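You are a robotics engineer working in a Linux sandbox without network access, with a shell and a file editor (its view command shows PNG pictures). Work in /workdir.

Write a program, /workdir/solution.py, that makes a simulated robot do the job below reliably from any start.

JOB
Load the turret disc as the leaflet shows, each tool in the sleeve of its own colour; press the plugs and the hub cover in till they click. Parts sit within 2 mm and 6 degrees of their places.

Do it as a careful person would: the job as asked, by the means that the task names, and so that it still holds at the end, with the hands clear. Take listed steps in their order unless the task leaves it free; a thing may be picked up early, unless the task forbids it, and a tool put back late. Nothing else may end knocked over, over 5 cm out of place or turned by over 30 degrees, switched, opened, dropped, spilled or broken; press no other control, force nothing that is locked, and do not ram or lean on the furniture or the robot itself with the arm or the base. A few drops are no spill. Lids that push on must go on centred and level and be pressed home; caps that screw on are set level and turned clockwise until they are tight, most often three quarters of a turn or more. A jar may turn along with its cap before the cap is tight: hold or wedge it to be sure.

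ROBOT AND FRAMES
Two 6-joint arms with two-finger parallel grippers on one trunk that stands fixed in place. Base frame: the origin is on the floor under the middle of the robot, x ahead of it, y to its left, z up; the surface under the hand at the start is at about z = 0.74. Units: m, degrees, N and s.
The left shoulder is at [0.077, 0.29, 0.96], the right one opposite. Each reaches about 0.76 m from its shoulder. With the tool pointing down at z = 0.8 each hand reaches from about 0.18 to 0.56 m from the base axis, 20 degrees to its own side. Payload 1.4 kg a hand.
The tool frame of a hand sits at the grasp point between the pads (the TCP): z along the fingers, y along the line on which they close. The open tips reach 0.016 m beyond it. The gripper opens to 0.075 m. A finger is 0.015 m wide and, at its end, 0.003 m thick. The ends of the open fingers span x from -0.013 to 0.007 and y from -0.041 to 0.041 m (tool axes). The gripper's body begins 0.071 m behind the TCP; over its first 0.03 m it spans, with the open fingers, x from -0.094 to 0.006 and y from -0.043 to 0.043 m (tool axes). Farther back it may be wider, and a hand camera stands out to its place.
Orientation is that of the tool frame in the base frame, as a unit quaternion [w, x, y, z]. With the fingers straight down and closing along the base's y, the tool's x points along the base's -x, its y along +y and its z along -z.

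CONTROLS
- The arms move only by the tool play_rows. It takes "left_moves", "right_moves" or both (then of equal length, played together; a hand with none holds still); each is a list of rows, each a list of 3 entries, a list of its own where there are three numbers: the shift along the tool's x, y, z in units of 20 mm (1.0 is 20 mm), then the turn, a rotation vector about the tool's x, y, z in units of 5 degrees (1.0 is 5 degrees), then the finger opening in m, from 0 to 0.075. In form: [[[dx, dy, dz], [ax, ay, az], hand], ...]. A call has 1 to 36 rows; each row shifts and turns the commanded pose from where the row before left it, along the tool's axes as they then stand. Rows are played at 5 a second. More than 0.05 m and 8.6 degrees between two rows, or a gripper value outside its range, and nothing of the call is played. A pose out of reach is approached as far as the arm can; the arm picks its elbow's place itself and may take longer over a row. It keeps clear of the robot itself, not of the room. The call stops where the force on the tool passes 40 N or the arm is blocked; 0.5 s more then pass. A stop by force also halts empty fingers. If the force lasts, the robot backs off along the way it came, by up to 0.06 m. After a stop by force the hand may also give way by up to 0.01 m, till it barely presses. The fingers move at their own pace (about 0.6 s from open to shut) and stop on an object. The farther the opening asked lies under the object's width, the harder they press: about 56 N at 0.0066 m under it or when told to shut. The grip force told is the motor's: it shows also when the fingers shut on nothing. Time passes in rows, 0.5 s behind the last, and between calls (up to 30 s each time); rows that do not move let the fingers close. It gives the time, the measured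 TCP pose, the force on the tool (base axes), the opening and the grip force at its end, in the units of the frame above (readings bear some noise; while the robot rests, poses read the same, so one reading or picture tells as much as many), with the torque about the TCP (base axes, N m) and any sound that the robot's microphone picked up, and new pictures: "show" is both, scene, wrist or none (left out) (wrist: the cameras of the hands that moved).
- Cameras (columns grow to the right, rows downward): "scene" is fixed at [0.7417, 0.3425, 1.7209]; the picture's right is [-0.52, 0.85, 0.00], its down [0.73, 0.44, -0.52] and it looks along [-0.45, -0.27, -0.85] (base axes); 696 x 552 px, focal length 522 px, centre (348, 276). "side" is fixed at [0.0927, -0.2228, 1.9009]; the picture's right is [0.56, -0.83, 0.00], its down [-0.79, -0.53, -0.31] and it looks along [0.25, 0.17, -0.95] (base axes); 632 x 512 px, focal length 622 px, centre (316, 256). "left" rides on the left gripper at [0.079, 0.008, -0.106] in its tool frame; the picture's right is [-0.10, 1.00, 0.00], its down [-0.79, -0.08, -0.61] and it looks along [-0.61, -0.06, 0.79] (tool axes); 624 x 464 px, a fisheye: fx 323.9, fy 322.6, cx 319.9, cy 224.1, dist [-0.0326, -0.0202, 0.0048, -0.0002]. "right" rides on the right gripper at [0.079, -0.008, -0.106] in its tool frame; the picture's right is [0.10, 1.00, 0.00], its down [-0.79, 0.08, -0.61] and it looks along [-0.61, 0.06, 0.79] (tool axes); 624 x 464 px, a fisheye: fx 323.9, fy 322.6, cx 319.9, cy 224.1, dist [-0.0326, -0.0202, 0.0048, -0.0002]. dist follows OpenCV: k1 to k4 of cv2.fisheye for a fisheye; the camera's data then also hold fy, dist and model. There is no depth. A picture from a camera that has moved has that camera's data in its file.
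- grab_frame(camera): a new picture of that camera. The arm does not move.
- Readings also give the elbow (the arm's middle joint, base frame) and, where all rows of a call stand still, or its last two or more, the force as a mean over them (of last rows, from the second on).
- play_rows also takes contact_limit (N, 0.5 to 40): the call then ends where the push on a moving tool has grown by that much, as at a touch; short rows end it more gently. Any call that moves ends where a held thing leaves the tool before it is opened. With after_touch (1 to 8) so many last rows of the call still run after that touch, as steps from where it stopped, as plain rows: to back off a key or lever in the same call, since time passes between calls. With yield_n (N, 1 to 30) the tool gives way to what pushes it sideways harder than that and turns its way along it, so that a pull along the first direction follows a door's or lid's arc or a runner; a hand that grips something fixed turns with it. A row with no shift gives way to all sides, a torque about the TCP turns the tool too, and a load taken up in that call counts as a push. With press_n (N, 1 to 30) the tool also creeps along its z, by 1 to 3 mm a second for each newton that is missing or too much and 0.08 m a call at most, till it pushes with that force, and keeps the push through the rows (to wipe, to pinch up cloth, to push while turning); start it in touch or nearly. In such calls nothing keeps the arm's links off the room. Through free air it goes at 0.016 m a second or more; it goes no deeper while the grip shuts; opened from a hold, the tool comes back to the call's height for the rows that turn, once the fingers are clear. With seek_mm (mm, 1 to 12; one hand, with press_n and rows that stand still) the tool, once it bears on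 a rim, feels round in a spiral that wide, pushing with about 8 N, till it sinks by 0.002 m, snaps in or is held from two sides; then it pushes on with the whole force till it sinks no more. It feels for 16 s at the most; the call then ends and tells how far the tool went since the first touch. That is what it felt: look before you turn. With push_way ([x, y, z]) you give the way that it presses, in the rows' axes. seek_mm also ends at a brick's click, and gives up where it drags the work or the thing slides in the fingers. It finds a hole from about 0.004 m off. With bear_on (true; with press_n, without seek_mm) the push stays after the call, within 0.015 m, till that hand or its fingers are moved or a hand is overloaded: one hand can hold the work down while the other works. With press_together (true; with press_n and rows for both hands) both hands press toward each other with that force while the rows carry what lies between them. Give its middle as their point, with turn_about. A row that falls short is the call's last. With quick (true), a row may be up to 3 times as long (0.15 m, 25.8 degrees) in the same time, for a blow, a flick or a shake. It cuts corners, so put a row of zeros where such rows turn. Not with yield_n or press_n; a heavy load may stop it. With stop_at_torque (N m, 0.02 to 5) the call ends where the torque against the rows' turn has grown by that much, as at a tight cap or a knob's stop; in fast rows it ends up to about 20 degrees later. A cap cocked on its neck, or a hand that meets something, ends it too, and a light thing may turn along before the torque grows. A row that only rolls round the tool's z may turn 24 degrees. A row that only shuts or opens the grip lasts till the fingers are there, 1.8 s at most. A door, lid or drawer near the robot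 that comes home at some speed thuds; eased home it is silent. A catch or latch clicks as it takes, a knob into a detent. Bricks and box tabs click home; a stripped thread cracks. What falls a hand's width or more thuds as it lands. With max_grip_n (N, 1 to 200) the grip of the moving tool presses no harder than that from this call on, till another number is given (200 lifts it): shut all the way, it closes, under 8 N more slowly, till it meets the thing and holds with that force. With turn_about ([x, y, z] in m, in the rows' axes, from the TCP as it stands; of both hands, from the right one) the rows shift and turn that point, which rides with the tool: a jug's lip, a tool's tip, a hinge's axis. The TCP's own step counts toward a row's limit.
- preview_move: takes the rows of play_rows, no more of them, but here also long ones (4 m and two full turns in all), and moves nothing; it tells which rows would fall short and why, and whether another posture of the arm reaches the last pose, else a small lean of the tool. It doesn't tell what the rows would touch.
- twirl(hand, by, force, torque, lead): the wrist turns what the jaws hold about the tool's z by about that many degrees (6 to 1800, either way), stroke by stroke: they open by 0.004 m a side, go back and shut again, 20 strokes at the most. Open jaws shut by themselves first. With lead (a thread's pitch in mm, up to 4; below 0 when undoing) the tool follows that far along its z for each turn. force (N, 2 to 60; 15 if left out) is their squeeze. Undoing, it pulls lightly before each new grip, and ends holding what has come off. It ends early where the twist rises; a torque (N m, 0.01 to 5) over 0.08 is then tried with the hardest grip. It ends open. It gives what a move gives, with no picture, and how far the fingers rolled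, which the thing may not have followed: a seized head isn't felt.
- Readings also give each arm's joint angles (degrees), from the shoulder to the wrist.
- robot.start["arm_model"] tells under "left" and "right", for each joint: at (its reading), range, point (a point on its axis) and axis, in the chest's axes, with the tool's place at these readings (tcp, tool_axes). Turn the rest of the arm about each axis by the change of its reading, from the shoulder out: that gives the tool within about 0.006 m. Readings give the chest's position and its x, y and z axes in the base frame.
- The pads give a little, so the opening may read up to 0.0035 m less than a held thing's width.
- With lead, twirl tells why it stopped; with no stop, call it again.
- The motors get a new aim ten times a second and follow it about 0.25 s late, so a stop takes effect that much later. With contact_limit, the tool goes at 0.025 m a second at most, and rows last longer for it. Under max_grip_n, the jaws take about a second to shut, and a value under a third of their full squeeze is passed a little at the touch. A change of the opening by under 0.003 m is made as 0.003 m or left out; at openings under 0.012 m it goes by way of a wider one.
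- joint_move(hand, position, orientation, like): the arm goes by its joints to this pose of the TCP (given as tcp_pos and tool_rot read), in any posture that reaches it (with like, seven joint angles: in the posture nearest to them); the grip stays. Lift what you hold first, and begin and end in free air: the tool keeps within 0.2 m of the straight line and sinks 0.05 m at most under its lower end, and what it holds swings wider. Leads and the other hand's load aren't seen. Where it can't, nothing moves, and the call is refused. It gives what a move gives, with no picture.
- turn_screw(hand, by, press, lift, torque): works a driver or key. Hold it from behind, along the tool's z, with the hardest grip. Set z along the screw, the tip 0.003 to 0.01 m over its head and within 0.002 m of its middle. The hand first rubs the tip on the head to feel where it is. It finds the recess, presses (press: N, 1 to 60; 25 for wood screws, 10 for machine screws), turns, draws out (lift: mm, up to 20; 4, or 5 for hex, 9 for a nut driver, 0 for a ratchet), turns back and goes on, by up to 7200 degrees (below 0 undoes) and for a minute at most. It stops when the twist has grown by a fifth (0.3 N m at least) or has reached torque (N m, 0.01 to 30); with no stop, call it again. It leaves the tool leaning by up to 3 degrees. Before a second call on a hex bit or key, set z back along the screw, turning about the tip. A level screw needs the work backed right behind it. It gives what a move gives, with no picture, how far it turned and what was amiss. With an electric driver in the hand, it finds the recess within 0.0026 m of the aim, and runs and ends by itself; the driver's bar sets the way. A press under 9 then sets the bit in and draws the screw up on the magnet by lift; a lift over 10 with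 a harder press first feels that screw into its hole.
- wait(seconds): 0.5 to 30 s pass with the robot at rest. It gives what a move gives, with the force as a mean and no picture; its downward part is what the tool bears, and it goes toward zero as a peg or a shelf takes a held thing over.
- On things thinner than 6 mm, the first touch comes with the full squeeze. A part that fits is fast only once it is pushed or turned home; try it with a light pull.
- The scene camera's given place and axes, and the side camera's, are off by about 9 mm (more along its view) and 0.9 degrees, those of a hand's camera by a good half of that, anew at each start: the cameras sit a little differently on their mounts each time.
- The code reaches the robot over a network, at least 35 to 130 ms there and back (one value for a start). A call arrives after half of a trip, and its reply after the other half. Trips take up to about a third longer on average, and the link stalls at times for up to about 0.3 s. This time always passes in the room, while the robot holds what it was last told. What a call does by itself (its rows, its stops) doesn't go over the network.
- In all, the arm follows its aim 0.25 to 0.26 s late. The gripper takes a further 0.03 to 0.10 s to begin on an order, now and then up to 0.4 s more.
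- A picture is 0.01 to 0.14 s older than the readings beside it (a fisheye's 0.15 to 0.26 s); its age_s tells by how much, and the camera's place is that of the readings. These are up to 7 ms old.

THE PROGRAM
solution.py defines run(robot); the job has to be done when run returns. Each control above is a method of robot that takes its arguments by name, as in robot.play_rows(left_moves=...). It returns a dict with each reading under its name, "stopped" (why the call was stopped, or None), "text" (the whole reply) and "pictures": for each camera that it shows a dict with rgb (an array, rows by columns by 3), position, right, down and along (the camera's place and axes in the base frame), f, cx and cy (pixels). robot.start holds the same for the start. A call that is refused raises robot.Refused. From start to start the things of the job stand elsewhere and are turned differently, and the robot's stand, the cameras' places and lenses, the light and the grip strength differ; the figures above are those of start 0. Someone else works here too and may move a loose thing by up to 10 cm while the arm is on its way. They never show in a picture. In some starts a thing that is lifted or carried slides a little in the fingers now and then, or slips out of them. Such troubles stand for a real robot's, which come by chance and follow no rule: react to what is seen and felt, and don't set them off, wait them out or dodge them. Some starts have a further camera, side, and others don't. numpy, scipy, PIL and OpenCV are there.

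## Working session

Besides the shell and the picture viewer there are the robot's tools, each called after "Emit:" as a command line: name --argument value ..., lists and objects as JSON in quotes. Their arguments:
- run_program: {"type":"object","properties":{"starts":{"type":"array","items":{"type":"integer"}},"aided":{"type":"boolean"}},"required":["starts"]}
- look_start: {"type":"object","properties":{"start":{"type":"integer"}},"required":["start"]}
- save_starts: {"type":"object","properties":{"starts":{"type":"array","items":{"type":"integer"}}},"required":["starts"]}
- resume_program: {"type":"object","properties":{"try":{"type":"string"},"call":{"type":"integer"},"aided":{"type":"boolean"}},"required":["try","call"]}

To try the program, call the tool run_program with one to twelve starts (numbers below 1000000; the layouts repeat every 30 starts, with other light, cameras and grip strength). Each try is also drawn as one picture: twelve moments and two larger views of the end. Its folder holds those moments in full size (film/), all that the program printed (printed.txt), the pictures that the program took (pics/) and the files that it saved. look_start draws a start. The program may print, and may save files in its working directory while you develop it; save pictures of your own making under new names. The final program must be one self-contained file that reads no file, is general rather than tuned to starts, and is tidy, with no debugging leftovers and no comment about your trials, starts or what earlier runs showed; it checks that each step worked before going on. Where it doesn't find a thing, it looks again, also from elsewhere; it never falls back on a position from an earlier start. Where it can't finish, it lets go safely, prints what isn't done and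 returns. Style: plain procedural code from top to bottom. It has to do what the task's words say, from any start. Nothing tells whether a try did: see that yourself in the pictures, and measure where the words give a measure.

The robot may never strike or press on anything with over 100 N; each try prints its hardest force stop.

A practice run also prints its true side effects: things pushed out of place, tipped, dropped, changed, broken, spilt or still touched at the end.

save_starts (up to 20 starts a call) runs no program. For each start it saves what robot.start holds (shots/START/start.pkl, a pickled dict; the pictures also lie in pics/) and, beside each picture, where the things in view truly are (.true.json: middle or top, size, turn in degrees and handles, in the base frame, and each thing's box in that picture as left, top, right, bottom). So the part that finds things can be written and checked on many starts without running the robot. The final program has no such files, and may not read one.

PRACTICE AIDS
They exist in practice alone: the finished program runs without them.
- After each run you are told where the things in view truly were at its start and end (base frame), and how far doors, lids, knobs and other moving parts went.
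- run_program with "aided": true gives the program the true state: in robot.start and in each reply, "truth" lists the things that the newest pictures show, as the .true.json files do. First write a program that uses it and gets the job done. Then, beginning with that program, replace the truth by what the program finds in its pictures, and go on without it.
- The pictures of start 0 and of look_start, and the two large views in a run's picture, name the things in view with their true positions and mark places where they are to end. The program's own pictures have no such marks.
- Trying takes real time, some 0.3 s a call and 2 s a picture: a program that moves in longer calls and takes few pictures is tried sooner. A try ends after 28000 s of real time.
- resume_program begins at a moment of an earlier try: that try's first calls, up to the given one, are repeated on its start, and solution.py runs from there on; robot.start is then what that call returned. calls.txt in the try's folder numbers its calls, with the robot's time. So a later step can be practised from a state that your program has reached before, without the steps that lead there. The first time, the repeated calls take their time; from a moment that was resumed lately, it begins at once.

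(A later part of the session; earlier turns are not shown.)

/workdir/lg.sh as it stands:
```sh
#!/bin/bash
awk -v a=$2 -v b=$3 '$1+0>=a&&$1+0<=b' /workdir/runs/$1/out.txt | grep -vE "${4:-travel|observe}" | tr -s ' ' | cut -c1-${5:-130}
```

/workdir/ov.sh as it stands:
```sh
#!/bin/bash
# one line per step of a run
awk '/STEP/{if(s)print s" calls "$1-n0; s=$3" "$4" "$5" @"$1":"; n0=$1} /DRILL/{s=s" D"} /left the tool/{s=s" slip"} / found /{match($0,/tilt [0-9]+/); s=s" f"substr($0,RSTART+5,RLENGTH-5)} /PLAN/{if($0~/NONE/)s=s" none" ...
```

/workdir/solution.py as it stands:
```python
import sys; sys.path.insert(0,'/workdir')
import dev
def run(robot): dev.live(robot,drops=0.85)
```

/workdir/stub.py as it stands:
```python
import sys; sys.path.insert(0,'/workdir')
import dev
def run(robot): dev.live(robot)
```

Emit:
run_program --starts '[62,64,66,69,71,73,77,80]' --aided true

```text
start 62: the program ran to its end; ended at 2487 s after 1159 calls; force stops 1, the hardest at 40 N; side effects: none; picture: runs/033_start62/film.png
truly, at the start (base frame, m): tool holder middle [0.266, 0.206, 0.775], turned 137.0 degrees; red reducing sleeve middle [0.323, -0.292, 0.758], turned -100.0 degrees; spotting drill middle [0.49, -0.458, 0.786], turned -90.0 degrees; tool holder middle [0.526, 0.385, 0.775], turned 64.0 degrees; blue reducing sleeve middle [0.258, -0.284, 0.758], turned 35.0 degrees; twist drill middle [0.49, -0.296, 0.798], turned -90.0 degrees; tool holder middle [0.505, 0.121, 0.781], turned 176.0 degrees; green reducing sleeve middle [0.373, -0.219, 0.758], turned 10.0 degrees; reamer middle [0.49, -0.404, 0.794], turned -90.0 degrees; tool holder middle [0.347, 0.217, 0.775], turned -19.0 degrees; white reducing sleeve middle [0.416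, -0.542, 0.758], turned 113.0 degrees; countersink middle [0.544, -0.119, 0.782], turned -149.0 degrees; tool holder middle [0.349, 0.131, 0.775], turned -119.0 degrees; orange reducing sleeve middle [0.568, -0.4, 0.758], turned -159.0 degrees; bar stop middle [0.568, -0.312, 0.778], turned -114.0 degrees; blanking plug middle [0.26, 0.318, 0.753], turned 0.0 degrees
truly, at the end (base frame, m): tool holder middle [0.37, -0.11, 0.799], turned -135.0 degrees; red reducing sleeve middle [0.345, -0.05, 0.826], turned -4.0 degrees; spotting drill middle [0.767, -0.544, 0.745], turned 157.0 degrees; tool holder middle [0.43, 0.035, 0.799], turned 91.0 degrees; blue reducing sleeve middle [0.37, -0.11, 0.826], turned 55.0 degrees; twist drill middle [0.37, -0.11, 0.86], turned -83.0 degrees; tool holder middle [0.345, -0.05, 0.799], turned -179.0 degrees; green reducing sleeve middle [0.49, -0.11, 0.826], turned -117.0 degrees; reamer middle [0.49, -0.11, 0.856], turned -34.0 degrees; tool holder middle [0.49, -0.11, 0.799], turned -45.0 degrees; white reducing sleeve middle [0.515, -0.05, 0.826], turned 166.0 degrees; countersink middle [0.515, -0.05, 0.848], turned 93.0 degrees; tool holder middle [0.515, -0.05, 0.799], turned 0.0 degrees; orange reducing sleeve middle [0.429, 0.035, 0.826], turned -100.0 degrees; bar stop middle [0.429, 0.035, 0.844], turned -98.0 degrees; blanking plug middle [0.37, 0.01, 0.802], turned -45.0 degrees

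start 64: the program ran to its end; ended at 3186 s after 1439 calls; force stops 0; side effects: none; picture: runs/033_start64/film.png
truly, at the start (base frame, m): tool holder middle [0.388, 0.396, 0.775], turned 51.0 degrees; red reducing sleeve middle [0.328, -0.376, 0.758], turned -95.0 degrees; spotting drill middle [0.547, -0.443, 0.786], turned -89.0 degrees; tool holder middle [0.634, 0.227, 0.775], turned 19.0 degrees; blue reducing sleeve middle [0.306, -0.257, 0.758], turned -110.0 degrees; twist drill middle [0.544, -0.281, 0.798], turned -89.0 degrees; tool holder middle [0.369, 0.054, 0.775], turned 76.0 degrees; green reducing sleeve middle [0.639, -0.287, 0.758], turned 155.0 degrees; reamer middle [0.546, -0.389, 0.794], turned -89.0 degrees; tool holder middle [0.36, 0.278, 0.775], turned 2.0 degrees; white reducing sleeve middle [0.564, -0.53, 0.758], turned -32.0 degrees; countersink middle [0.43, -0.372, 0.782], turned 158.0 degrees; tool holder middle [0.33, 0.192, 0.775], turned -102.0 degrees; orange reducing sleeve middle [0.425, -0.223, 0.758], turned -48.0 degrees; bar stop middle [0.402, -0.425, 0.778], turned 107.0 degrees; blanking plug middle [0.621, 0.132, 0.753], turned 149.0 degrees
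truly, at the end (base frame, m): tool holder middle [0.395, -0.05, 0.799], turned 180.0 degrees; red reducing sleeve middle [0.395, -0.05, 0.826], turned -35.0 degrees; spotting drill middle [0.767, -0.596, 0.745], turned -38.0 degrees; tool holder middle [0.48, 0.035, 0.799], turned 90.0 degrees; blue reducing sleeve middle [0.42, -0.11, 0.826], turned -101.0 degrees; twist drill middle [0.42, -0.11, 0.86], turned -79.0 degrees; tool holder middle [0.42, -0.11, 0.799], turned -134.0 degrees; green reducing sleeve middle [0.54, -0.11, 0.826], turned -10.0 degrees; reamer middle [0.54, -0.11, 0.856], turned -50.0 degrees; tool holder middle [0.565, -0.05, 0.799], turned 0.0 degrees; white reducing sleeve middle [0.565, -0.05, 0.826], turned -54.0 degrees; countersink middle [0.565, -0.05, 0.848], turned -142.0 degrees; tool holder middle [0.54, -0.11, 0.799], turned -44.0 degrees; orange reducing sleeve middle [0.48, 0.035, 0.826], turned -168.0 degrees; bar stop middle [0.48, 0.035, 0.844], turned -84.0 degrees; blanking plug middle [0.54, 0.01, 0.802], turned 132.0 degrees

start 66: the program ran to its end; ended at 3126 s after 1368 calls; force stops 0; side effects: none; picture: runs/033_start66/film.png
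truly, at the start (base frame, m): tool holder middle [0.441, 0.581, 0.775], turned 169.0 degrees; red reducing sleeve middle [0.288, -0.275, 0.758], turned 27.0 degrees; spotting drill middle [0.44, -0.308, 0.786], turned -90.0 degrees; tool holder middle [0.457, 0.397, 0.781], turned -179.0 degrees; blue reducing sleeve middle [0.332, -0.091, 0.758], turned -35.0 degrees; twist drill middle [0.44, -0.146, 0.798], turned -90.0 degrees; tool holder middle [0.231, 0.25, 0.775], turned 128.0 degrees; green reducing sleeve middle [0.317, -0.183, 0.758], turned -69.0 degrees; reamer middle [0.44, -0.254, 0.794], turned -90.0 degrees; tool holder middle [0.23, 0.509, 0.775], turned 139.0 degrees; white reducing sleeve middle [0.255, -0.048, 0.758], turned -68.0 degrees; countersink middle [0.266, -0.111, 0.782], turned -28.0 degrees; tool holder middle [0.272, 0.591, 0.775], turned -35.0 degrees; orange reducing sleeve middle [0.238, 0.009, 0.758], turned 94.0 degrees; bar stop middle [0.505, -0.283, 0.778], turned 114.0 degrees; blanking plug middle [0.189, 0.161, 0.753], turned 179.0 degrees
truly, at the end (base frame, m): tool holder middle [0.44, 0.04, 0.799], turned -45.0 degrees; red reducing sleeve middle [0.295, 0.1, 0.826], turned 76.0 degrees; spotting drill middle [0.295, 0.1, 0.849], turned 4.0 degrees; tool holder middle [0.38, 0.185, 0.799], turned 90.0 degrees; blue reducing sleeve middle [0.32, 0.04, 0.826], turned -124.0 degrees; twist drill middle [0.32, 0.04, 0.86], turned -60.0 degrees; tool holder middle [0.465, 0.1, 0.799], turned 0.0 degrees; green reducing sleeve middle [0.44, 0.04, 0.826], turned -169.0 degrees; reamer middle [0.44, 0.04, 0.856], turned -150.0 degrees; tool holder middle [0.295, 0.1, 0.799], turned 180.0 degrees; white reducing sleeve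 middle [0.465, 0.1, 0.826], turned 35.0 degrees; countersink middle [0.465, 0.1, 0.848], turned 83.0 degrees; tool holder middle [0.32, 0.04, 0.799], turned -135.0 degrees; orange reducing sleeve middle [0.38, 0.185, 0.826], turned 87.0 degrees; bar stop middle [0.38, 0.185, 0.844], turned 164.0 degrees; blanking plug middle [0.181, 0.266, 0.753], turned -46.0 degrees

start 69: the program ran to its end; ended at 3527 s after 1368 calls; force stops 1, the hardest at 40 N; side effects: td holder7 is still touched; picture: runs/033_start69/film.png
truly, at the start (base frame, m): tool holder middle [0.312, 0.351, 0.775], turned -90.0 degrees; red reducing sleeve middle [0.361, -0.173, 0.758], turned -145.0 degrees; spotting drill middle [0.527, -0.449, 0.786], turned -88.0 degrees; tool holder middle [0.571, 0.223, 0.775], turned 57.0 degrees; blue reducing sleeve middle [0.268, -0.106, 0.758], turned -150.0 degrees; twist drill middle [0.521, -0.287, 0.798], turned -88.0 degrees; tool holder middle [0.593, 0.328, 0.775], turned 179.0 degrees; green reducing sleeve middle [0.584, 0.027, 0.758], turned -125.0 degrees; reamer middle [0.525, -0.395, 0.794], turned -88.0 degrees; tool holder middle [0.608, 0.399, 0.775], turned -33.0 degrees; white reducing sleeve middle [0.56, -0.494, 0.758], turned -85.0 degrees; countersink middle [0.243, -0.205, 0.782], turned 155.0 degrees; tool holder middle [0.446, 0.467, 0.775], turned 168.0 degrees; orange reducing sleeve middle [0.421, -0.481, 0.758], turned -148.0 degrees; bar stop middle [0.581, -0.08, 0.778], turned 150.0 degrees; blanking plug middle [0.344, 0.223, 0.753], turned 179.0 degrees
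truly, at the end (base frame, m): tool holder middle [0.49, -0.06, 0.799], turned -46.0 degrees; red reducing sleeve middle [0.361, -0.173, 0.758], turned -145.0 degrees; spotting drill middle [0.527, -0.449, 0.786], turned -88.0 degrees; tool holder middle [0.43, 0.085, 0.799], turned 90.0 degrees; blue reducing sleeve middle [0.37, -0.06, 0.826], turned 87.0 degrees; twist drill middle [0.37, -0.06, 0.86], turned 62.0 degrees; tool holder middle [0.37, -0.06, 0.799], turned -133.0 degrees; green reducing sleeve middle [0.49, -0.06, 0.826], turned -35.0 degrees; reamer middle [0.49, -0.06, 0.856], turned -35.0 degrees; tool holder middle [0.515, 0.0, 0.799], turned -1.0 degrees; white reducing sleeve middle [0.515, 0.0, 0.826], turned -128.0 degrees; countersink middle [0.515, 0.0, 0.848], turned -15.0 degrees; tool holder middle [0.179, 0.234, 0.77], turned -134.0 degrees; orange reducing sleeve middle [0.43, 0.085, 0.826], turned 41.0 degrees; bar stop middle [0.43, 0.085, 0.844], turned 127.0 degrees; blanking plug middle [0.319, -0.268, 0.753], turned 157.0 degrees

start 71: the program ran to its end; ended at 2978 s after 1188 calls; force stops 0; side effects: td holder5 on the floor; td plug3 on the floor; picture: runs/033_start71/film.png
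truly, at the start (base frame, m): tool holder middle [0.395, 0.237, 0.775], turned -99.0 degrees; red reducing sleeve middle [0.331, -0.335, 0.758], turned -53.0 degrees; spotting drill middle [0.54, -0.458, 0.786], turned -90.0 degrees; tool holder middle [0.34, 0.369, 0.775], turned 52.0 degrees; blue reducing sleeve middle [0.594, -0.4, 0.758], turned -150.0 degrees; twist drill middle [0.54, -0.296, 0.798], turned -90.0 degrees; tool holder middle [0.375, 0.158, 0.775], turned -10.0 degrees; green reducing sleeve middle [0.297, -0.057, 0.758], turned 43.0 degrees; reamer middle [0.54, -0.404, 0.794], turned -90.0 degrees; tool holder middle [0.431, 0.398, 0.775], turned -116.0 degrees; white reducing sleeve middle [0.405, -0.267, 0.758], turned 2.0 degrees; countersink middle [0.487, -0.183, 0.782], turned -37.0 degrees; tool holder middle [0.624, 0.141, 0.775], turned 78.0 degrees; orange reducing sleeve middle [0.602, -0.512, 0.758], turned -73.0 degrees; bar stop middle [0.346, -0.266, 0.778], turned -176.0 degrees; blanking plug middle [0.347, 0.053, 0.753], turned -105.0 degrees
truly, at the end (base frame, m): tool holder middle [0.54, -0.11, 0.799], turned -46.0 degrees; red reducing sleeve middle [0.317, -0.159, 0.758], turned -8.0 degrees; spotting drill middle [0.54, -0.458, 0.786], turned -90.0 degrees; tool holder middle [0.565, -0.05, 0.799], turned 1.0 degrees; blue reducing sleeve middle [0.42, -0.11, 0.826], turned 87.0 degrees; twist drill middle [0.42, -0.11, 0.86], turned -61.0 degrees; tool holder middle [0.48, 0.035, 0.799], turned 90.0 degrees; green reducing sleeve middle [0.54, -0.11, 0.826], turned 28.0 degrees; reamer middle [0.54, -0.11, 0.856], turned 149.0 degrees; tool holder middle [0.283, 0.244, 0.022], turned -114.0 degrees; white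 reducing sleeve middle [0.564, -0.05, 0.826], turned -124.0 degrees; countersink middle [0.564, -0.05, 0.848], turned -154.0 degrees; tool holder middle [0.42, -0.11, 0.799], turned -135.0 degrees; orange reducing sleeve middle [0.48, 0.035, 0.826], turned 108.0 degrees; bar stop middle [0.48, 0.035, 0.844], turned -98.0 degrees; blanking plug middle [-0.027, -0.56, 0.016], turned 80.0 degrees

start 73: the program ran to its end; ended at 3132 s after 1284 calls; force stops 1, the hardest at 54 N; side effects: none; picture: runs/033_start73/film.png
truly, at the start (base frame, m): tool holder middle [0.523, 0.124, 0.775], turned 173.0 degrees; red reducing sleeve middle [0.307, -0.347, 0.758], turned -164.0 degrees; spotting drill middle [0.44, -0.458, 0.786], turned -90.0 degrees; tool holder middle [0.54, 0.337, 0.775], turned 134.0 degrees; blue reducing sleeve middle [0.266, -0.236, 0.758], turned 164.0 degrees; twist drill middle [0.44, -0.296, 0.798], turned -90.0 degrees; tool holder middle [0.619, 0.234, 0.775], turned 166.0 degrees; green reducing sleeve middle [0.21, -0.089, 0.758], turned -29.0 degrees; reamer middle [0.44, -0.404, 0.794], turned -90.0 degrees; tool holder middle [0.247, 0.322, 0.775], turned -138.0 degrees; white reducing sleeve middle [0.542, -0.355, 0.758], turned 32.0 degrees; countersink middle [0.543, -0.245, 0.782], turned -92.0 degrees; tool holder middle [0.374, 0.24, 0.781], turned 180.0 degrees; orange reducing sleeve middle [0.323, -0.285, 0.758], turned -98.0 degrees; bar stop middle [0.538, -0.157, 0.778], turned -158.0 degrees; blanking plug middle [0.211, 0.174, 0.753], turned -5.0 degrees
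truly, at the end (base frame, m): tool holder middle [0.44, -0.11, 0.799], turned -45.0 degrees; red reducing sleeve middle [0.307, -0.347, 0.758], turned -164.0 degrees; spotting drill middle [0.44, -0.458, 0.786], turned -90.0 degrees; tool holder middle [0.32, -0.11, 0.799], turned -135.0 degrees; blue reducing sleeve middle [0.32, -0.11, 0.826], turned -174.0 degrees; twist drill middle [0.157, -0.217, 0.746], turned -8.0 degrees; tool holder middle [0.38, 0.035, 0.799], turned 90.0 degrees; green reducing sleeve middle [0.181, -0.084, 0.755], turned 99.0 degrees; reamer middle [0.44, -0.404, 0.794], turned -90.0 degrees; tool holder middle [0.192, 0.293, 0.762], turned -170.0 degrees; white reducing sleeve middle [0.465, -0.05, 0.826], turned -57.0 degrees; countersink middle [0.465, -0.05, 0.848], turned -42.0 degrees; tool holder middle [0.465, -0.05, 0.799], turned 0.0 degrees; orange reducing sleeve middle [0.38, 0.035, 0.826], turned -51.0 degrees; bar stop middle [0.381, 0.035, 0.844], turned -126.0 degrees; blanking plug middle [0.44, 0.01, 0.802], turned -108.0 degrees

start 77: the program ran to its end; ended at 3155 s after 1246 calls; force stops 0; side effects: td holder1 on the floor; td holder7 on the floor; picture: runs/033_start77/film.png
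truly, at the start (base frame, m): tool holder middle [0.272, -0.113, 0.775], turned -153.0 degrees; red reducing sleeve middle [0.25, -0.485, 0.758], turned -132.0 degrees; spotting drill middle [0.468, -0.623, 0.786], turned -93.0 degrees; tool holder middle [0.324, 0.076, 0.775], turned 79.0 degrees; blue reducing sleeve middle [0.312, -0.474, 0.758], turned 130.0 degrees; twist drill middle [0.476, -0.461, 0.798], turned -93.0 degrees; tool holder middle [0.4, 0.258, 0.775], turned 4.0 degrees; green reducing sleeve middle [0.549, -0.587, 0.758], turned 122.0 degrees; reamer middle [0.47, -0.569, 0.794], turned -93.0 degrees; tool holder middle [0.648, 0.143, 0.775], turned 137.0 degrees; white reducing sleeve middle [0.364, -0.584, 0.758], turned -94.0 degrees; countersink middle [0.454, -0.343, 0.782], turned -58.0 degrees; tool holder middle [0.284, 0.198, 0.775], turned 174.0 degrees; orange reducing sleeve middle [0.509, -0.669, 0.758], turned 166.0 degrees; bar stop middle [0.568, -0.397, 0.778], turned 107.0 degrees; blanking plug middle [0.609, -0.264, 0.753], turned -52.0 degrees
truly, at the end (base frame, m): tool holder middle [0.186, -0.414, 0.022], turned -39.0 degrees; red reducing sleeve middle [0.25, -0.485, 0.758], turned -132.0 degrees; spotting drill middle [0.468, -0.623, 0.786], turned -93.0 degrees; tool holder middle [0.515, -0.2, 0.799], turned 0.0 degrees; blue reducing sleeve middle [0.37, -0.259, 0.826], turned 171.0 degrees; twist drill middle [0.37, -0.26, 0.86], turned 37.0 degrees; tool holder middle [0.49, -0.26, 0.799], turned -45.0 degrees; green reducing sleeve middle [0.721, -0.663, 0.755], turned -119.0 degrees; reamer middle [0.47, -0.569, 0.794], turned -93.0 degrees; tool holder middle [0.37, -0.26, 0.799], turned -135.0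 degrees; white reducing sleeve middle [0.515, -0.199, 0.826], turned -59.0 degrees; countersink middle [0.515, -0.199, 0.848], turned -115.0 degrees; tool holder middle [0.052, 0.898, 0.022], turned 143.0 degrees; orange reducing sleeve middle [0.509, -0.669, 0.758], turned 166.0 degrees; bar stop middle [0.568, -0.397, 0.778], turned 107.0 degrees; blanking plug middle [0.587, -0.256, 0.756], turned -5.0 degrees

start 80: the program ran to its end; ended at 2356 s after 1061 calls; force stops 0; side effects: none; picture: runs/033_start80/film.png
truly, at the start (base frame, m): tool holder middle [0.353, 0.449, 0.775], turned 123.0 degrees; red reducing sleeve middle [0.559, -0.436, 0.758], turned 177.0 degrees; spotting drill middle [0.524, -0.313, 0.786], turned -87.0 degrees; tool holder middle [0.392, 0.258, 0.775], turned 153.0 degrees; blue reducing sleeve middle [0.414, -0.228, 0.758], turned 99.0 degrees; twist drill middle [0.516, -0.151, 0.798], turned -87.0 degrees; tool holder middle [0.664, 0.316, 0.775], turned 66.0 degrees; green reducing sleeve middle [0.592, -0.192, 0.758], turned -1.0 degrees; reamer middle [0.522, -0.259, 0.794], turned -87.0 degrees; tool holder middle [0.306, 0.369, 0.775], turned 171.0 degrees; white reducing sleeve middle [0.298, -0.224, 0.758], turned 163.0 degrees; countersink middle [0.363, -0.292, 0.782], turned -117.0 degrees; tool holder middle [0.642, 0.398, 0.775], turned -58.0 degrees; orange reducing sleeve middle [0.603, -0.34, 0.758], turned 15.0 degrees; bar stop middle [0.607, 0.178, 0.778], turned -50.0 degrees; blanking plug middle [0.317, 0.272, 0.753], turned 135.0 degrees
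truly, at the end (base frame, m): tool holder middle [0.395, 0.05, 0.799], turned 179.0 degrees; red reducing sleeve middle [0.395, 0.05, 0.826], turned -123.0 degrees; spotting drill middle [0.558, -0.285, 0.745], turned 180.0 degrees; tool holder middle [0.54, -0.01, 0.799], turned -45.0 degrees; blue reducing sleeve middle [0.42, -0.01, 0.826], turned 98.0 degrees; twist drill middle [0.419, -0.01, 0.86], turned -66.0 degrees; tool holder middle [0.48, 0.135, 0.799], turned 90.0 degrees; green reducing sleeve middle [0.54, -0.01, 0.826], turned -6.0 degrees; reamer middle [0.54, -0.011, 0.856], turned -65.0 degrees; tool holder middle [0.565, 0.05, 0.799], turned 0.0 degrees; white reducing sleeve middle [0.565, 0.05, 0.826], turned 62.0 degrees; countersink middle [0.565, 0.05, 0.848], turned 11.0 degrees; tool holder middle [0.42, -0.01, 0.799], turned -136.0 degrees; orange reducing sleeve middle [0.48, 0.135, 0.826], turned 104.0 degrees; bar stop middle [0.48, 0.135, 0.844], turned -50.0 degrees; blanking plug middle [0.42, 0.11, 0.802], turned 119.0 degrees
```

```bash
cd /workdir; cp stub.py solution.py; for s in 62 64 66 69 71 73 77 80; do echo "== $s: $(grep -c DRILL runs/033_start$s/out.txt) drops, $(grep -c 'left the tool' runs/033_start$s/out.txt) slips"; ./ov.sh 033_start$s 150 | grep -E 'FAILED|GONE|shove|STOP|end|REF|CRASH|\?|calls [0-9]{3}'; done
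```

```text
== 62: 14 drops, 0 slips
8 holder 0 @345: S D f128 c f175 S S f90 c f90 S P calls 114
10 green sleeve @485: P D f82 c f83 S STOP S S S P calls 112
15 orange tool @840: P D f86 c f86 P P calls 107
17 red tool @989: P D ? ? c c c c c c GONE FAILED calls 67
18 blue tool @1056: P D f113 c f113 S P P calls 103
== 64: 16 drops, 0 slips
2 plug 2 @113: S end calls 9
2 plug 2 @113: S end P D f0 S end calls 44
2 plug 2 @113: S end P D f0 S end S f0 P end calls 84
2 plug 2 @113: S end P D f0 S end S f0 P end S f0 P end calls 123
2 plug 2 @113: S end P D f0 S end S f0 P end S f0 P end S f0 P end calls 162
2 plug 2 @113: S end P D f0 S end S f0 P end S f0 P end S f0 P end S f0 P end calls 196
2 plug 2 @113: S end P D f0 S end S f0 P end S f0 P end S f0 P end S f0 P end S f0 P end calls 232
2 plug 2 @113: S end P D f0 S end S f0 P end S f0 P end S f0 P end S f0 P end S f0 P end FAILED calls 232
8 holder 0 @607: S D f90 c ? f90 c f90 S P calls 94
9 white sleeve @701: P D f180 c f180 S f82 c f82 S P calls 109
15 orange tool @1038: P D f87 c f87 S f86 c f86 P P calls 118
17 red tool @1201: P D f90 c f90 none shove f90 c f90 none shove f90 c f90 none shove ? ? c c c c c c GONE FAILED calls 137
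18 blue tool @1338: P D f90 c f90 S P P calls 101
== 66: 12 drops, 1 slips
3 plug 7 @102: P P P S P P P P none shove f0 P D f133 c f48 S S end calls 169
3 plug 7 @102: P P P S P P P P none shove f0 P D f133 c f48 S S end none shove f0 none f0 none f0 none FAILED calls 201
7 holder 6 @428: P D f37 c f30 P P P slip f0 P calls 107
8 holder 0 @535: none shove f90 c f90 S D f90 c f90 none shove f90 c f90 S S P calls 123
9 white sleeve @658: P D f82 c f82 S S S P S P calls 158
14 white tool @1021: P D f85 c f85 S S P calls 107
== 69: 13 drops, 0 slips
1 plug 5 @43: P D f0 P end calls 29
1 plug 5 @43: P D f0 P end P calls 50
3 plug 7 @120: S f0 P end calls 38
3 plug 7 @120: S f0 P end S f0 P end calls 76
3 plug 7 @120: S f0 P end S f0 P end S f0 P end calls 112
3 plug 7 @120: S f0 P end S f0 P end S f0 P end S f0 P end calls 147
3 plug 7 @120: S f0 P end S f0 P end S f0 P end S f0 P end S f0 P end calls 185
3 plug 7 @120: S f0 P end S f0 P end S f0 P end S f0 P end S f0 P end S f0 P end calls 222
3 plug 7 @120: S f0 P end S f0 P end S f0 P end S f0 P end S f0 P end S f0 P end S f0 FAILED calls 251
5 holder 3 @420: S D ? ? c c c c c c GONE S P calls 107
8 holder 0 @669: FAILED calls 0
10 green sleeve @722: P D c ? f77 c f88 none shove f82 c f85 none shove f83 c f83 none shove f82 c f82 S P calls 168
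11 blue sleeve @890: P D ? f180 c f180 S f82 c f82 P calls 103
15 orange tool @1144: P D f87 c f86 S f86 c f87 S STOP f87 c f87 S S P calls 133
== 71: 14 drops, 1 slips
1 plug 5 @48: P D f0 P end calls 34
1 plug 5 @48: P D f0 P end P calls 59
3 plug 7 @135: S D ? ? c c c c c c GONE FAILED calls 70
8 holder 0 @504: S D ? c ? c c c c c c GONE FAILED calls 71
15 orange tool @922: S D f86 c f87 S slip f87 c f87 S P P calls 120
16 green tool @1042: P D f90 c f90 none shove f90 c f90 S S P calls 122
== 73: 9 drops, 0 slips
3 plug 7 @94: P D f0 P end calls 38
3 plug 7 @94: P D f0 P end S f0 P end calls 76
3 plug 7 @94: P D f0 P end S f0 P end S S f0 P end calls 134
3 plug 7 @94: P D f0 P end S f0 P end S S f0 P end S f0 P end calls 171
3 plug 7 @94: P D f0 P end S f0 P end S S f0 P end S f0 P end S f0 P end calls 215
3 plug 7 @94: P D f0 P end S f0 P end S S f0 P end S f0 P end S f0 P end S STOP S f0 FAILED calls 252
7 holder 6 @588: S D f180 c f180 S S f90 c f90 S P calls 116
8 holder 0 @704: none f90 c f90 none f90 c f90 none FAILED calls 44
10 green sleeve @822: P D f82 c f82 none shove none shove f82 c f82 c ? ? c c c c c c GONE none shove none shove f82 c f82 S f82 c f82 S f82 c f82 S f
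14 white tool @1131: P D f0 P calls 131
18 blue tool @1283: FAILED calls 1
== 77: 9 drops, 0 slips
1 plug 5 @55: P D f0 P f0 P f0 P f0 P f0 P f0 P f0 P f0 P f0 P f0 P f0 P f0 P f0 P f0 P f0 P f0 P f0 P f0 P f0 P f0 FAILED calls 173
2 plug 2 @228: P f0 P f0 P f0 P f0 P f0 P f0 P f0 P f0 P f0 P f0 P f0 P f0 P f0 P f0 P f0 P f0 P f48 c f48 P D f0 P P end calls 190
2 plug 2 @228: P f0 P f0 P f0 P f0 P f0 P f0 P f0 P f0 P f0 P f0 P f0 P f0 P f0 P f0 P f0 P f0 P f48 c f48 P D f0 P P end FAILED calls 190
3 plug 7 @418: P D f0 P end calls 37
3 plug 7 @418: P D f0 P end P end calls 49
3 plug 7 @418: P D f0 P end P end S f48 c f48 S end calls 95
3 plug 7 @418: P D f0 P end P end S f48 c f48 S end S f0 P end calls 136
3 plug 7 @418: P D f0 P end P end S f48 c f48 S end S f0 P end S S f0 P end calls 179
3 plug 7 @418: P D f0 P end P end S f48 c f48 S end S f0 P end S S f0 P end S f0 P end calls 218
3 plug 7 @418: P D f0 P end P end S f48 c f48 S end S f0 P end S S f0 P end S f0 P end S f0 FAILED calls 244
5 holder 3 @713: P D ? c ? c c c c c c GONE S P calls 121
6 holder 1 @834: S D ? c ? c c c c c c GONE S P calls 129
7 holder 6 @963: FAILED calls 0
8 holder 0 @963: FAILED calls 0
10 green sleeve @988: P D ? ? c c c c c c GONE FAILED calls 76
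18 blue tool @1131: P D f0 P f90 c f90 S P P calls 115
== 80: 12 drops, 0 slips
17 red tool @784: P D f90 c f90 none shove f90 c f90 none shove f90 c f90 none shove ? ? c f90 none shove c ? ? c c c c c GONE FAILED calls 178
```

```bash
cd /workdir && ./lg.sh 033_start77 55 100 'travel|observe|grip|dip|slide' 150 | head -24; ./lg.sh 033_start77 350 420 'travel|observe|grip|dip|slide|LOST|missing' 150 | head -24; echo; grep -h -A1 "streaks" runs/033_*/out.txt | grep streaks | tr -s ' ' | tr '\n' ';'
```

```text
 55 seated? (-0.1 -0.4 -0.3) [0.7 -0.4 -0.0] 0.83 0.54
 55 STEP 1 plug 5 sim 148 real 189 cpu 30
 57 PLAN plug 5 right c1.7 lean20 j456 -50,-2,-5>-60,2,7 gap8 at (601.2 -268.4 740.0)
 59 confirm plug (-0.0 0.2 -0.0) 0.89 0.82 seen 0.80
 60 confirm plug (0.2 0.0 -0.0) 0.87 0.69 seen 0.65
 62 down (1.2 -1.5 1.4)
 66 shut (-1.0 -0.9 -0.5) width 20.6
 68 DRILL plug (593.8 -269.4 776.2)
 70 LOST plug
 76 found plug (590.3 -256.7 740.0) tilt 0 rating 1.13 share 0.58 TRUE off (0.7 -0.3 2.5) tilt 132
 76 missing []
 78 PLAN plug 5 right c1.1 lean14 j456 -39,-2,-6>-50,1,7 gap8 at (590.3 -256.7 740.0)
 79 confirm plug (-3.6 0.7 0.0) 0.48 0.42 seen 0.82
 79 LOST plug
 84 found plug (589.6 -256.5 740.0) tilt 0 rating 1.18 share 0.61 TRUE off (1.4 -0.5 2.5) tilt 132
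 84 missing []
 86 PLAN plug 5 right c1.1 lean14 j456 -39,-2,-6>-50,1,7 gap8 at (589.6 -256.5 740.0)
 87 confirm plug (-3.0 0.5 -0.0) 0.48 0.43 seen 0.82
 87 LOST plug
 92 found plug (589.8 -256.3 740.0) tilt 0 rating 1.17 share 0.61 TRUE off (1.2 -0.7 2.5) tilt 132
 92 missing []
 94 PLAN plug 5 right c1.2 lean14 j456 -39,-2,-6>-50,1,7 gap8 at (589.8 -256.3 740.0)
 95 confirm plug (-3.7 0.4 -0.0) 0.48 0.40 seen 0.82
 95 LOST plug
 351 found plug (589.9 -256.2 740.0) tilt 0 rating 1.12 share 0.58 TRUE off (1.1 -0.8 2.5) tilt 132
 353 PLAN plug 2 right c1.1 lean14 j456 -39,-2,-6>-62,-1,-4 gap8 at (589.9 -256.2 740.0)
 354 confirm plug (-4.0 0.1 0.0) 0.46 0.39 seen 0.81
 360 found plug (590.0 -256.7 740.0) tilt 0 rating 1.12 share 0.57 TRUE off (1.0 -0.3 2.5) tilt 132
 362 PLAN plug 2 right c1.1 lean14 j456 -39,-2,-6>-62,-1,-4 gap8 at (590.0 -256.7 740.0)
 364 confirm plug (-4.6 0.8 0.0) 0.45 0.40 seen 0.82
 369 found plug (584.5 -250.7 747.4) tilt 48 rating 1.66 share 0.80 TRUE off (7.8 3.7 -0.4) tilt 132
 369 closely (583.2 -260.7 756.4) plug
 374 found plug (585.4 -250.9 747.4) tilt 48 rating 1.65 share 0.78 TRUE off (7.5 3.7 -0.5) tilt 132
 376 PLAN plug 2 right c4.2 lean14 j456 -41,-4,-14>-61,-1,-4 gap8 at (568.1 -182.3 740.1)
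 379 confirm plug (-0.0 -0.3 0.0) 0.81 0.85 seen 0.48
 380 confirm plug HIDDEN
 382 down (-1.0 -1.0 0.1)
 384 shut (-0.3 -1.4 0.0) width 20.5
 386 DRILL plug (562.8 -185.3 785.0)
 395 found plug (647.8 -208.0 740.1) tilt 0 rating 1.36 share 0.82 TRUE off (-56.8 -49.0 2.4) tilt 132
 398 PLAN plug 2 right c4.6 lean-22 j456 -32,24,77>-23,-16,41 gap8 at (585.1 -251.0 747.5)
 399 confirm plug (0.7 0.4 0.0) 0.90 0.85 seen 0.88
 401 confirm plug (0.5 0.1 0.0) 0.90 0.85 seen 0.88
 404 down (-0.7 -1.0 2.6)
 406 shut (-0.2 0.3 -1.3) width 30.8
 409 PLAN plug 2 right c4.7 lean32 j456 -62,-5,-10>-88,-2,-4 gap8 at (647.8 -208.0 740.1)
 411 confirm plug (-0.4 -0.0 0.0) 0.65 0.65 seen 0.74
 412 confirm plug (0.4 0.0 -0.0) 0.45 0.62 seen 0.59

1178 streaks 1.55 0.61;1241 streaks 6.14 3.20;1303 streaks 1.75 0.79;1067 streaks 3.40 2.70;1090 streaks 3.42 2.67;
```

```bash
cd /workdir && X='travel|observe|grip|dip|slide|LOST|missing|closely|in the way|confirm|NONE'; ./lg.sh 033_start80 784 965 "$X" 160 | head -34; ./lg.sh 033_start64 1201 1338 "$X" 160 | head -26
```

```text
 784 seated? (0.0 -0.2 -0.1) [0.1 0.5 -0.0] 0.66 0.17
 784 STEP 17 red tool 0 sim 1583 real 1458 cpu 195
 786 PLAN red tool 0 right c0.8 lean14 j456 -46,0,-10>-31,3,-1 gap8 at (526.8 -317.4 744.3)
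 791 down (2.2 -1.6 5.0)
 793 shut (-0.4 -0.3 -0.9) width 9.1
 795 DRILL red tool (519.4 -316.7 837.7)
 802 found red tool (713.5 -221.4 745.4) tilt 90 rating 1.25 share 0.77 TRUE off (0.3 5.9 -0.2) tilt 90
 806 found red tool (714.2 -221.3 745.1) tilt 90 rating 1.35 share 0.69 TRUE off (0.4 6.0 -0.1) tilt 90
 808 SHOVE right c66.9 way-165 lean53 j3-6 -45,-80,29,46 tip(20.3 5.4 5.6) at (723.3 -261.7 745.1)
 813 down (-1.5 1.4 -0.9)
 817 shoved (-28.8 -4.7 3.2)
 818 shoved (-27.0 -5.2 4.3)
 825 found red tool (666.8 -220.8 745.4) tilt 90 rating 1.31 share 0.74 TRUE off (-0.8 5.5 -0.2) tilt 90
 830 found red tool (667.1 -220.8 745.2) tilt 90 rating 1.34 share 0.65 TRUE off (-0.8 5.6 -0.1) tilt 90
 832 SHOVE right c57.4 way-165 lean33 j3-6 -35,-67,9,85 tip(20.3 5.4 -1.0) at (679.4 -260.3 745.1)
 839 down (-1.2 -0.1 0.9)
 841 shoved (-28.1 -4.4 0.4)
 842 shoved (-27.5 -6.7 -0.0)
 848 found red tool (623.2 -228.7 745.1) tilt 90 rating 1.38 share 0.76 TRUE off (-0.8 5.4 -0.2) tilt 90
 853 found red tool (623.5 -228.8 745.3) tilt 90 rating 1.33 share 0.65 TRUE off (-0.3 5.7 -0.2) tilt 90
 855 SHOVE right c53.8 way180 lean22 j3-6 -32,-54,7,85 tip(18.0 -0.0 -1.3) at (632.0 -269.3 745.2)
 862 down (0.7 -0.7 3.6)
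 866 shoved (-34.0 -2.2 -1.5)
 867 shoved (-29.3 -1.4 2.0)
 893 found red tool (558.0 -228.6 745.1) tilt 90 rating 1.26 share 0.78 TRUE off (-0.1 5.4 -0.2) tilt 90
 895 SHOVE right c63.8 way-90 lean1 j3-6 -41,-23,2,-102 tip(6.0 57.0 -1.8) at (557.1 -270.0 745.2)
 902 down (2.8 0.0 8.1)
 904 shoved (1.1 -27.9 0.5)
 905 shoved (1.3 -27.9 0.9)
 962 GONE red tool [([0.558, -0.285, 0.745], 90)]
 962 BUDGET
 962 FAILED red tool 0
 962 STEP 18 blue tool 1 sim 2133 real 1924 cpu 311
 965 PLAN blue tool 1 right c0.6 lean14 j456 -45,2,0>-36,0,-8 gap8 at (517.6 -156.0 744.5)
1201 seated? (0.1 -0.2 -0.9) [-0.3 -0.0 0.0] 0.71 0.17
1201 STEP 17 red tool 0 sim 2582 real 2411 cpu 446
1203 PLAN red tool 0 right c0.6 lean14 j456 -44,-1,2>-46,0,7 gap8 at (536.6 -437.8 744.2)
1208 down (3.1 -0.8 8.6)
1212 shut (-3.0 0.7 -1.3) width 9.0
1214 DRILL red tool (529.4 -437.9 827.9)
1221 found red tool (601.3 -520.1 745.3) tilt 90 rating 1.36 share 0.72 TRUE off (11.1 -6.6 -0.2) tilt 90
1226 found red tool (600.4 -519.4 745.1) tilt 90 rating 1.32 share 0.68 TRUE off (11.6 -6.9 -0.3) tilt 90
1228 SHOVE right c56.7 way150 lean29 j3-6 -29,-69,4,87 tip(15.6 -9.0 -1.1) at (631.4 -492.0 745.3)
1235 down (-2.2 -1.0 0.4)
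1239 shoved (-24.7 15.7 2.2)
1240 shoved (-23.8 15.0 0.7)
1246 found red tool (550.0 -483.4 745.3) tilt 90 rating 1.13 share 0.67 TRUE off (11.0 -6.0 -0.2) tilt 90
1252 found red tool (549.8 -483.7 745.3) tilt 90 rating 1.31 share 0.62 TRUE off (11.4 -6.0 -0.1) tilt 90
1254 SHOVE right c56.2 way-90 lean14 j3-6 -24,-48,-12,-94 tip(0.0 24.0 -1.0) at (578.6 -454.0 745.2)
1261 found red tool (550.9 -484.2 745.2) tilt 90 rating 1.10 share 0.66 TRUE off (10.8 -6.0 -0.2) tilt 90
1267 found red tool (549.8 -483.8 745.3) tilt 90 rating 1.33 share 0.64 TRUE off (11.4 -6.0 -0.2) tilt 90
1269 SHOVE right c56.2 way-90 lean14 j3-6 -24,-48,-12,-94 tip(0.0 24.0 -1.0) at (578.6 -454.0 745.2)
1278 down (1.7 0.0 7.4)
1280 shoved (-2.4 -34.2 -2.3)
1281 shoved (-3.1 -32.7 -4.6)
1288 fixture tool rack (494.4 -327.7 740.1) 1.40 > 1.36
1338 GONE red tool [([0.767, -0.596, 0.745], 90)]
1338 BUDGET
1338 FAILED red tool 0
1338 STEP 18 blue tool 1 sim 2971 real 2696 cpu 519
```

```bash
cd /workdir && X='travel|observe|grip|dip|slide|LOST|missing|closely|confirm|NONE|down'; ./lg.sh 033_start73 822 1075 "$X" 170 | head -60
```

```text
 822 seated? (-0.2 -0.1 0.2) [0.1 -0.1 -0.0] 0.85 0.89
 822 STEP 10 green sleeve 3 sim 1944 real 2008 cpu 477
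 824 PLAN green sleeve 3 right c0.4 lean8 j456 -61,1,-4>-25,1,-8 gap8 at (230.4 -84.2 740.1)
 834 shut (0.3 0.1 -1.1) width 30.5
 836 DRILL green sleeve (230.4 -84.3 806.9)
 845 found green sleeve (222.1 -88.6 752.1) tilt 82 rating 1.32 share 0.76 TRUE off (-21.1 -4.7 0.4) tilt 82
 851 found green sleeve (222.2 -88.7 752.3) tilt 82 rating 0.95 share 0.66 TRUE off (-21.2 -4.6 0.4) tilt 82
 853 not allowed left c49.3 lean-94 j456 -76,-11,97>-63,-10,62 gap8 at (222.2 -88.7 752.3) STAGED (288.9 245.5)
 854 not allowed right c65.0 lean-94 j456 -37,-6,-23>-12,3,0 gap8 at (222.2 -88.7 752.3) STAGED (268.9 85.5)
 854 in the way [] 
 856 SHOVE right c41.5 way60 lean6 j3-6 46,-55,1,-40 tip(-18.0 -31.2 -6.1) at (205.5 -99.6 754.9)
 858 ! None right hand out of reach, approached as far as the arm can: row 3 (row 3: the arm would meet the robot's body; short by 0.006 m and 0.0 degrees) | stops so far
 860 in the way [] 
 875 SHOVE right c55.2 way60 lean2 j3-6 48,-57,1,-36 tip(-11.3 -31.6 3.8) at (205.5 -99.6 754.9)
 882 shoved (19.9 29.8 0.8)
 883 shoved (14.2 24.7 0.2)
 890 found green sleeve (210.8 -17.9 752.1) tilt 82 rating 1.27 share 0.76 
 896 found green sleeve (211.0 -18.7 752.2) tilt 82 rating 0.81 share 0.56 TRUE off (-17.9 -3.5 0.4) tilt 82
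 901 ! None right hand out of reach, approached as far as the arm can: row 21 (row 21: the arm would meet the robot's body; short by 0.007 m and 3.0 degrees) | stops so f
 956 GONE blue tool [([0.157, -0.217, 0.746], 90)]
 957 not allowed left c43.8 lean-94 j456 -24,0,46>-61,-10,62 gap8 at (211.0 -18.8 752.2) STAGED (288.9 245.5)
 960 not allowed right c60.3 lean-94 j456 -73,19,-68>-62,14,-77 gap8 at (211.0 -18.8 752.2) STAGED (268.9 -175.5)
 960 in the way [] 
 962 SHOVE right c37.1 way75 lean1 j3-6 32,-53,2,-55 tip(-7.0 -26.1 -5.8) at (191.9 -12.9 754.9)
 964 ! None right hand out of reach, approached as far as the arm can: row 4 (row 4: the arm would meet the robot's body; short by 0.011 m and 0.0 degrees) | stops so far
 966 in the way [] 
 972 SHOVE right c37.4 way-75 lean5 j3-6 15,-41,0,-67 tip(-7.8 29.0 4.0) at (191.9 -12.9 754.9)
 988 found green sleeve (217.6 -73.3 752.3) tilt 82 rating 1.21 share 0.76 TRUE off (-20.2 -3.6 0.4) tilt 82
 994 found green sleeve (218.0 -73.3 752.3) tilt 82 rating 0.87 share 0.63 TRUE off (-20.6 -3.6 0.3) tilt 82
 996 not allowed left c49.2 lean-94 j456 -73,-14,85>-63,-10,62 gap8 at (218.0 -73.3 752.3) STAGED (288.9 245.5)
 997 not allowed left c53.1 lean-88 j456 -48,-6,88>-65,-5,68 gap4 at (218.0 -73.3 752.3) STAGED (288.9 245.5)
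 999 in the way [] right c54.7 lean-88 j456 -52,5,-28>-9,2,-1 gap4 at (218.0 -73.3 752.3) STAGED (288.9 135.5)
 999 PLAN green sleeve 3 right c54.7 lean-88 j456 -52,5,-28>-9,2,-1 gap4 at (218.0 -73.3 752.3) STAGED (288.9 135.5)
1006 found green sleeve (217.6 -73.4 752.2) tilt 82 rating 1.32 share 0.78 TRUE off (-20.2 -3.5 0.4) tilt 82
1012 found green sleeve (218.0 -73.2 752.3) tilt 82 rating 0.92 share 0.64 TRUE off (-20.7 -3.6 0.3) tilt 82
1014 not allowed left c44.2 lean-94 j456 -74,-14,86>-63,-10,62 gap8 at (218.0 -73.2 752.3) STAGED (288.9 245.5)
1016 in the way [] right c59.9 lean-94 j456 -34,-3,-32>-62,13,-77 gap8 at (218.0 -73.2 752.3) STAGED (268.9 -175.5)
1016 PLAN green sleeve 3 right c59.9 lean-94 j456 -34,-3,-32>-62,13,-77 gap8 at (218.0 -73.2 752.3) STAGED (268.9 -175.5)
1023 found green sleeve (217.6 -73.5 752.1) tilt 82 rating 1.28 share 0.77 TRUE off (-20.2 -3.6 0.4) tilt 82
1029 found green sleeve (218.2 -73.4 752.3) tilt 82 rating 0.88 share 0.64 TRUE off (-20.7 -3.6 0.3) tilt 82
1031 not allowed left c49.2 lean-94 j456 -73,-14,85>-63,-10,62 gap8 at (218.2 -73.4 752.3) STAGED (288.9 245.5)
1032 not allowed left c53.1 lean-88 j456 -48,-6,87>-65,-5,68 gap4 at (218.2 -73.4 752.3) STAGED (288.9 245.5)
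1034 in the way [] right c54.8 lean-88 j456 -52,5,-28>-9,2,-1 gap4 at (218.2 -73.4 752.3) STAGED (288.9 135.5)
1034 PLAN green sleeve 3 right c54.8 lean-88 j456 -52,5,-28>-9,2,-1 gap4 at (218.2 -73.4 752.3) STAGED (288.9 135.5)
1041 found green sleeve (217.7 -73.5 752.2) tilt 82 rating 1.31 share 0.77 TRUE off (-20.2 -3.6 0.4) tilt 82
1047 found green sleeve (217.9 -73.2 752.3) tilt 82 rating 0.89 share 0.65 TRUE off (-20.5 -3.7 0.3) tilt 82
1049 not allowed left c44.2 lean-94 j456 -74,-14,86>-63,-10,62 gap8 at (217.9 -73.2 752.3) STAGED (288.9 245.5)
1051 in the way [] right c59.9 lean-94 j456 -34,-3,-32>-62,14,-77 gap8 at (217.9 -73.2 752.3) STAGED (268.9 -175.5)
1051 PLAN green sleeve 3 right c59.9 lean-94 j456 -34,-3,-32>-62,14,-77 gap8 at (217.9 -73.2 752.3) STAGED (268.9 -175.5)
1058 found green sleeve (217.6 -73.1 752.3) tilt 82 rating 1.30 share 0.77 TRUE off (-20.2 -3.7 0.4) tilt 82
1064 found green sleeve (218.1 -73.5 752.3) tilt 82 rating 0.86 share 0.63 TRUE off (-20.7 -3.6 0.3) tilt 82
1064 BUDGET
1064 FAILED green sleeve 3
1064 STEP 11 blue sleeve 1 sim 2785 real 2660 cpu 677
1066 PLAN blue sleeve 1 right c0.2 lean8 j456 -63,1,0>-40,1,-2 gap8 at (293.8 -230.1 740.0)
1075 shut (-0.7 0.2 -0.6) width 30.8
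```

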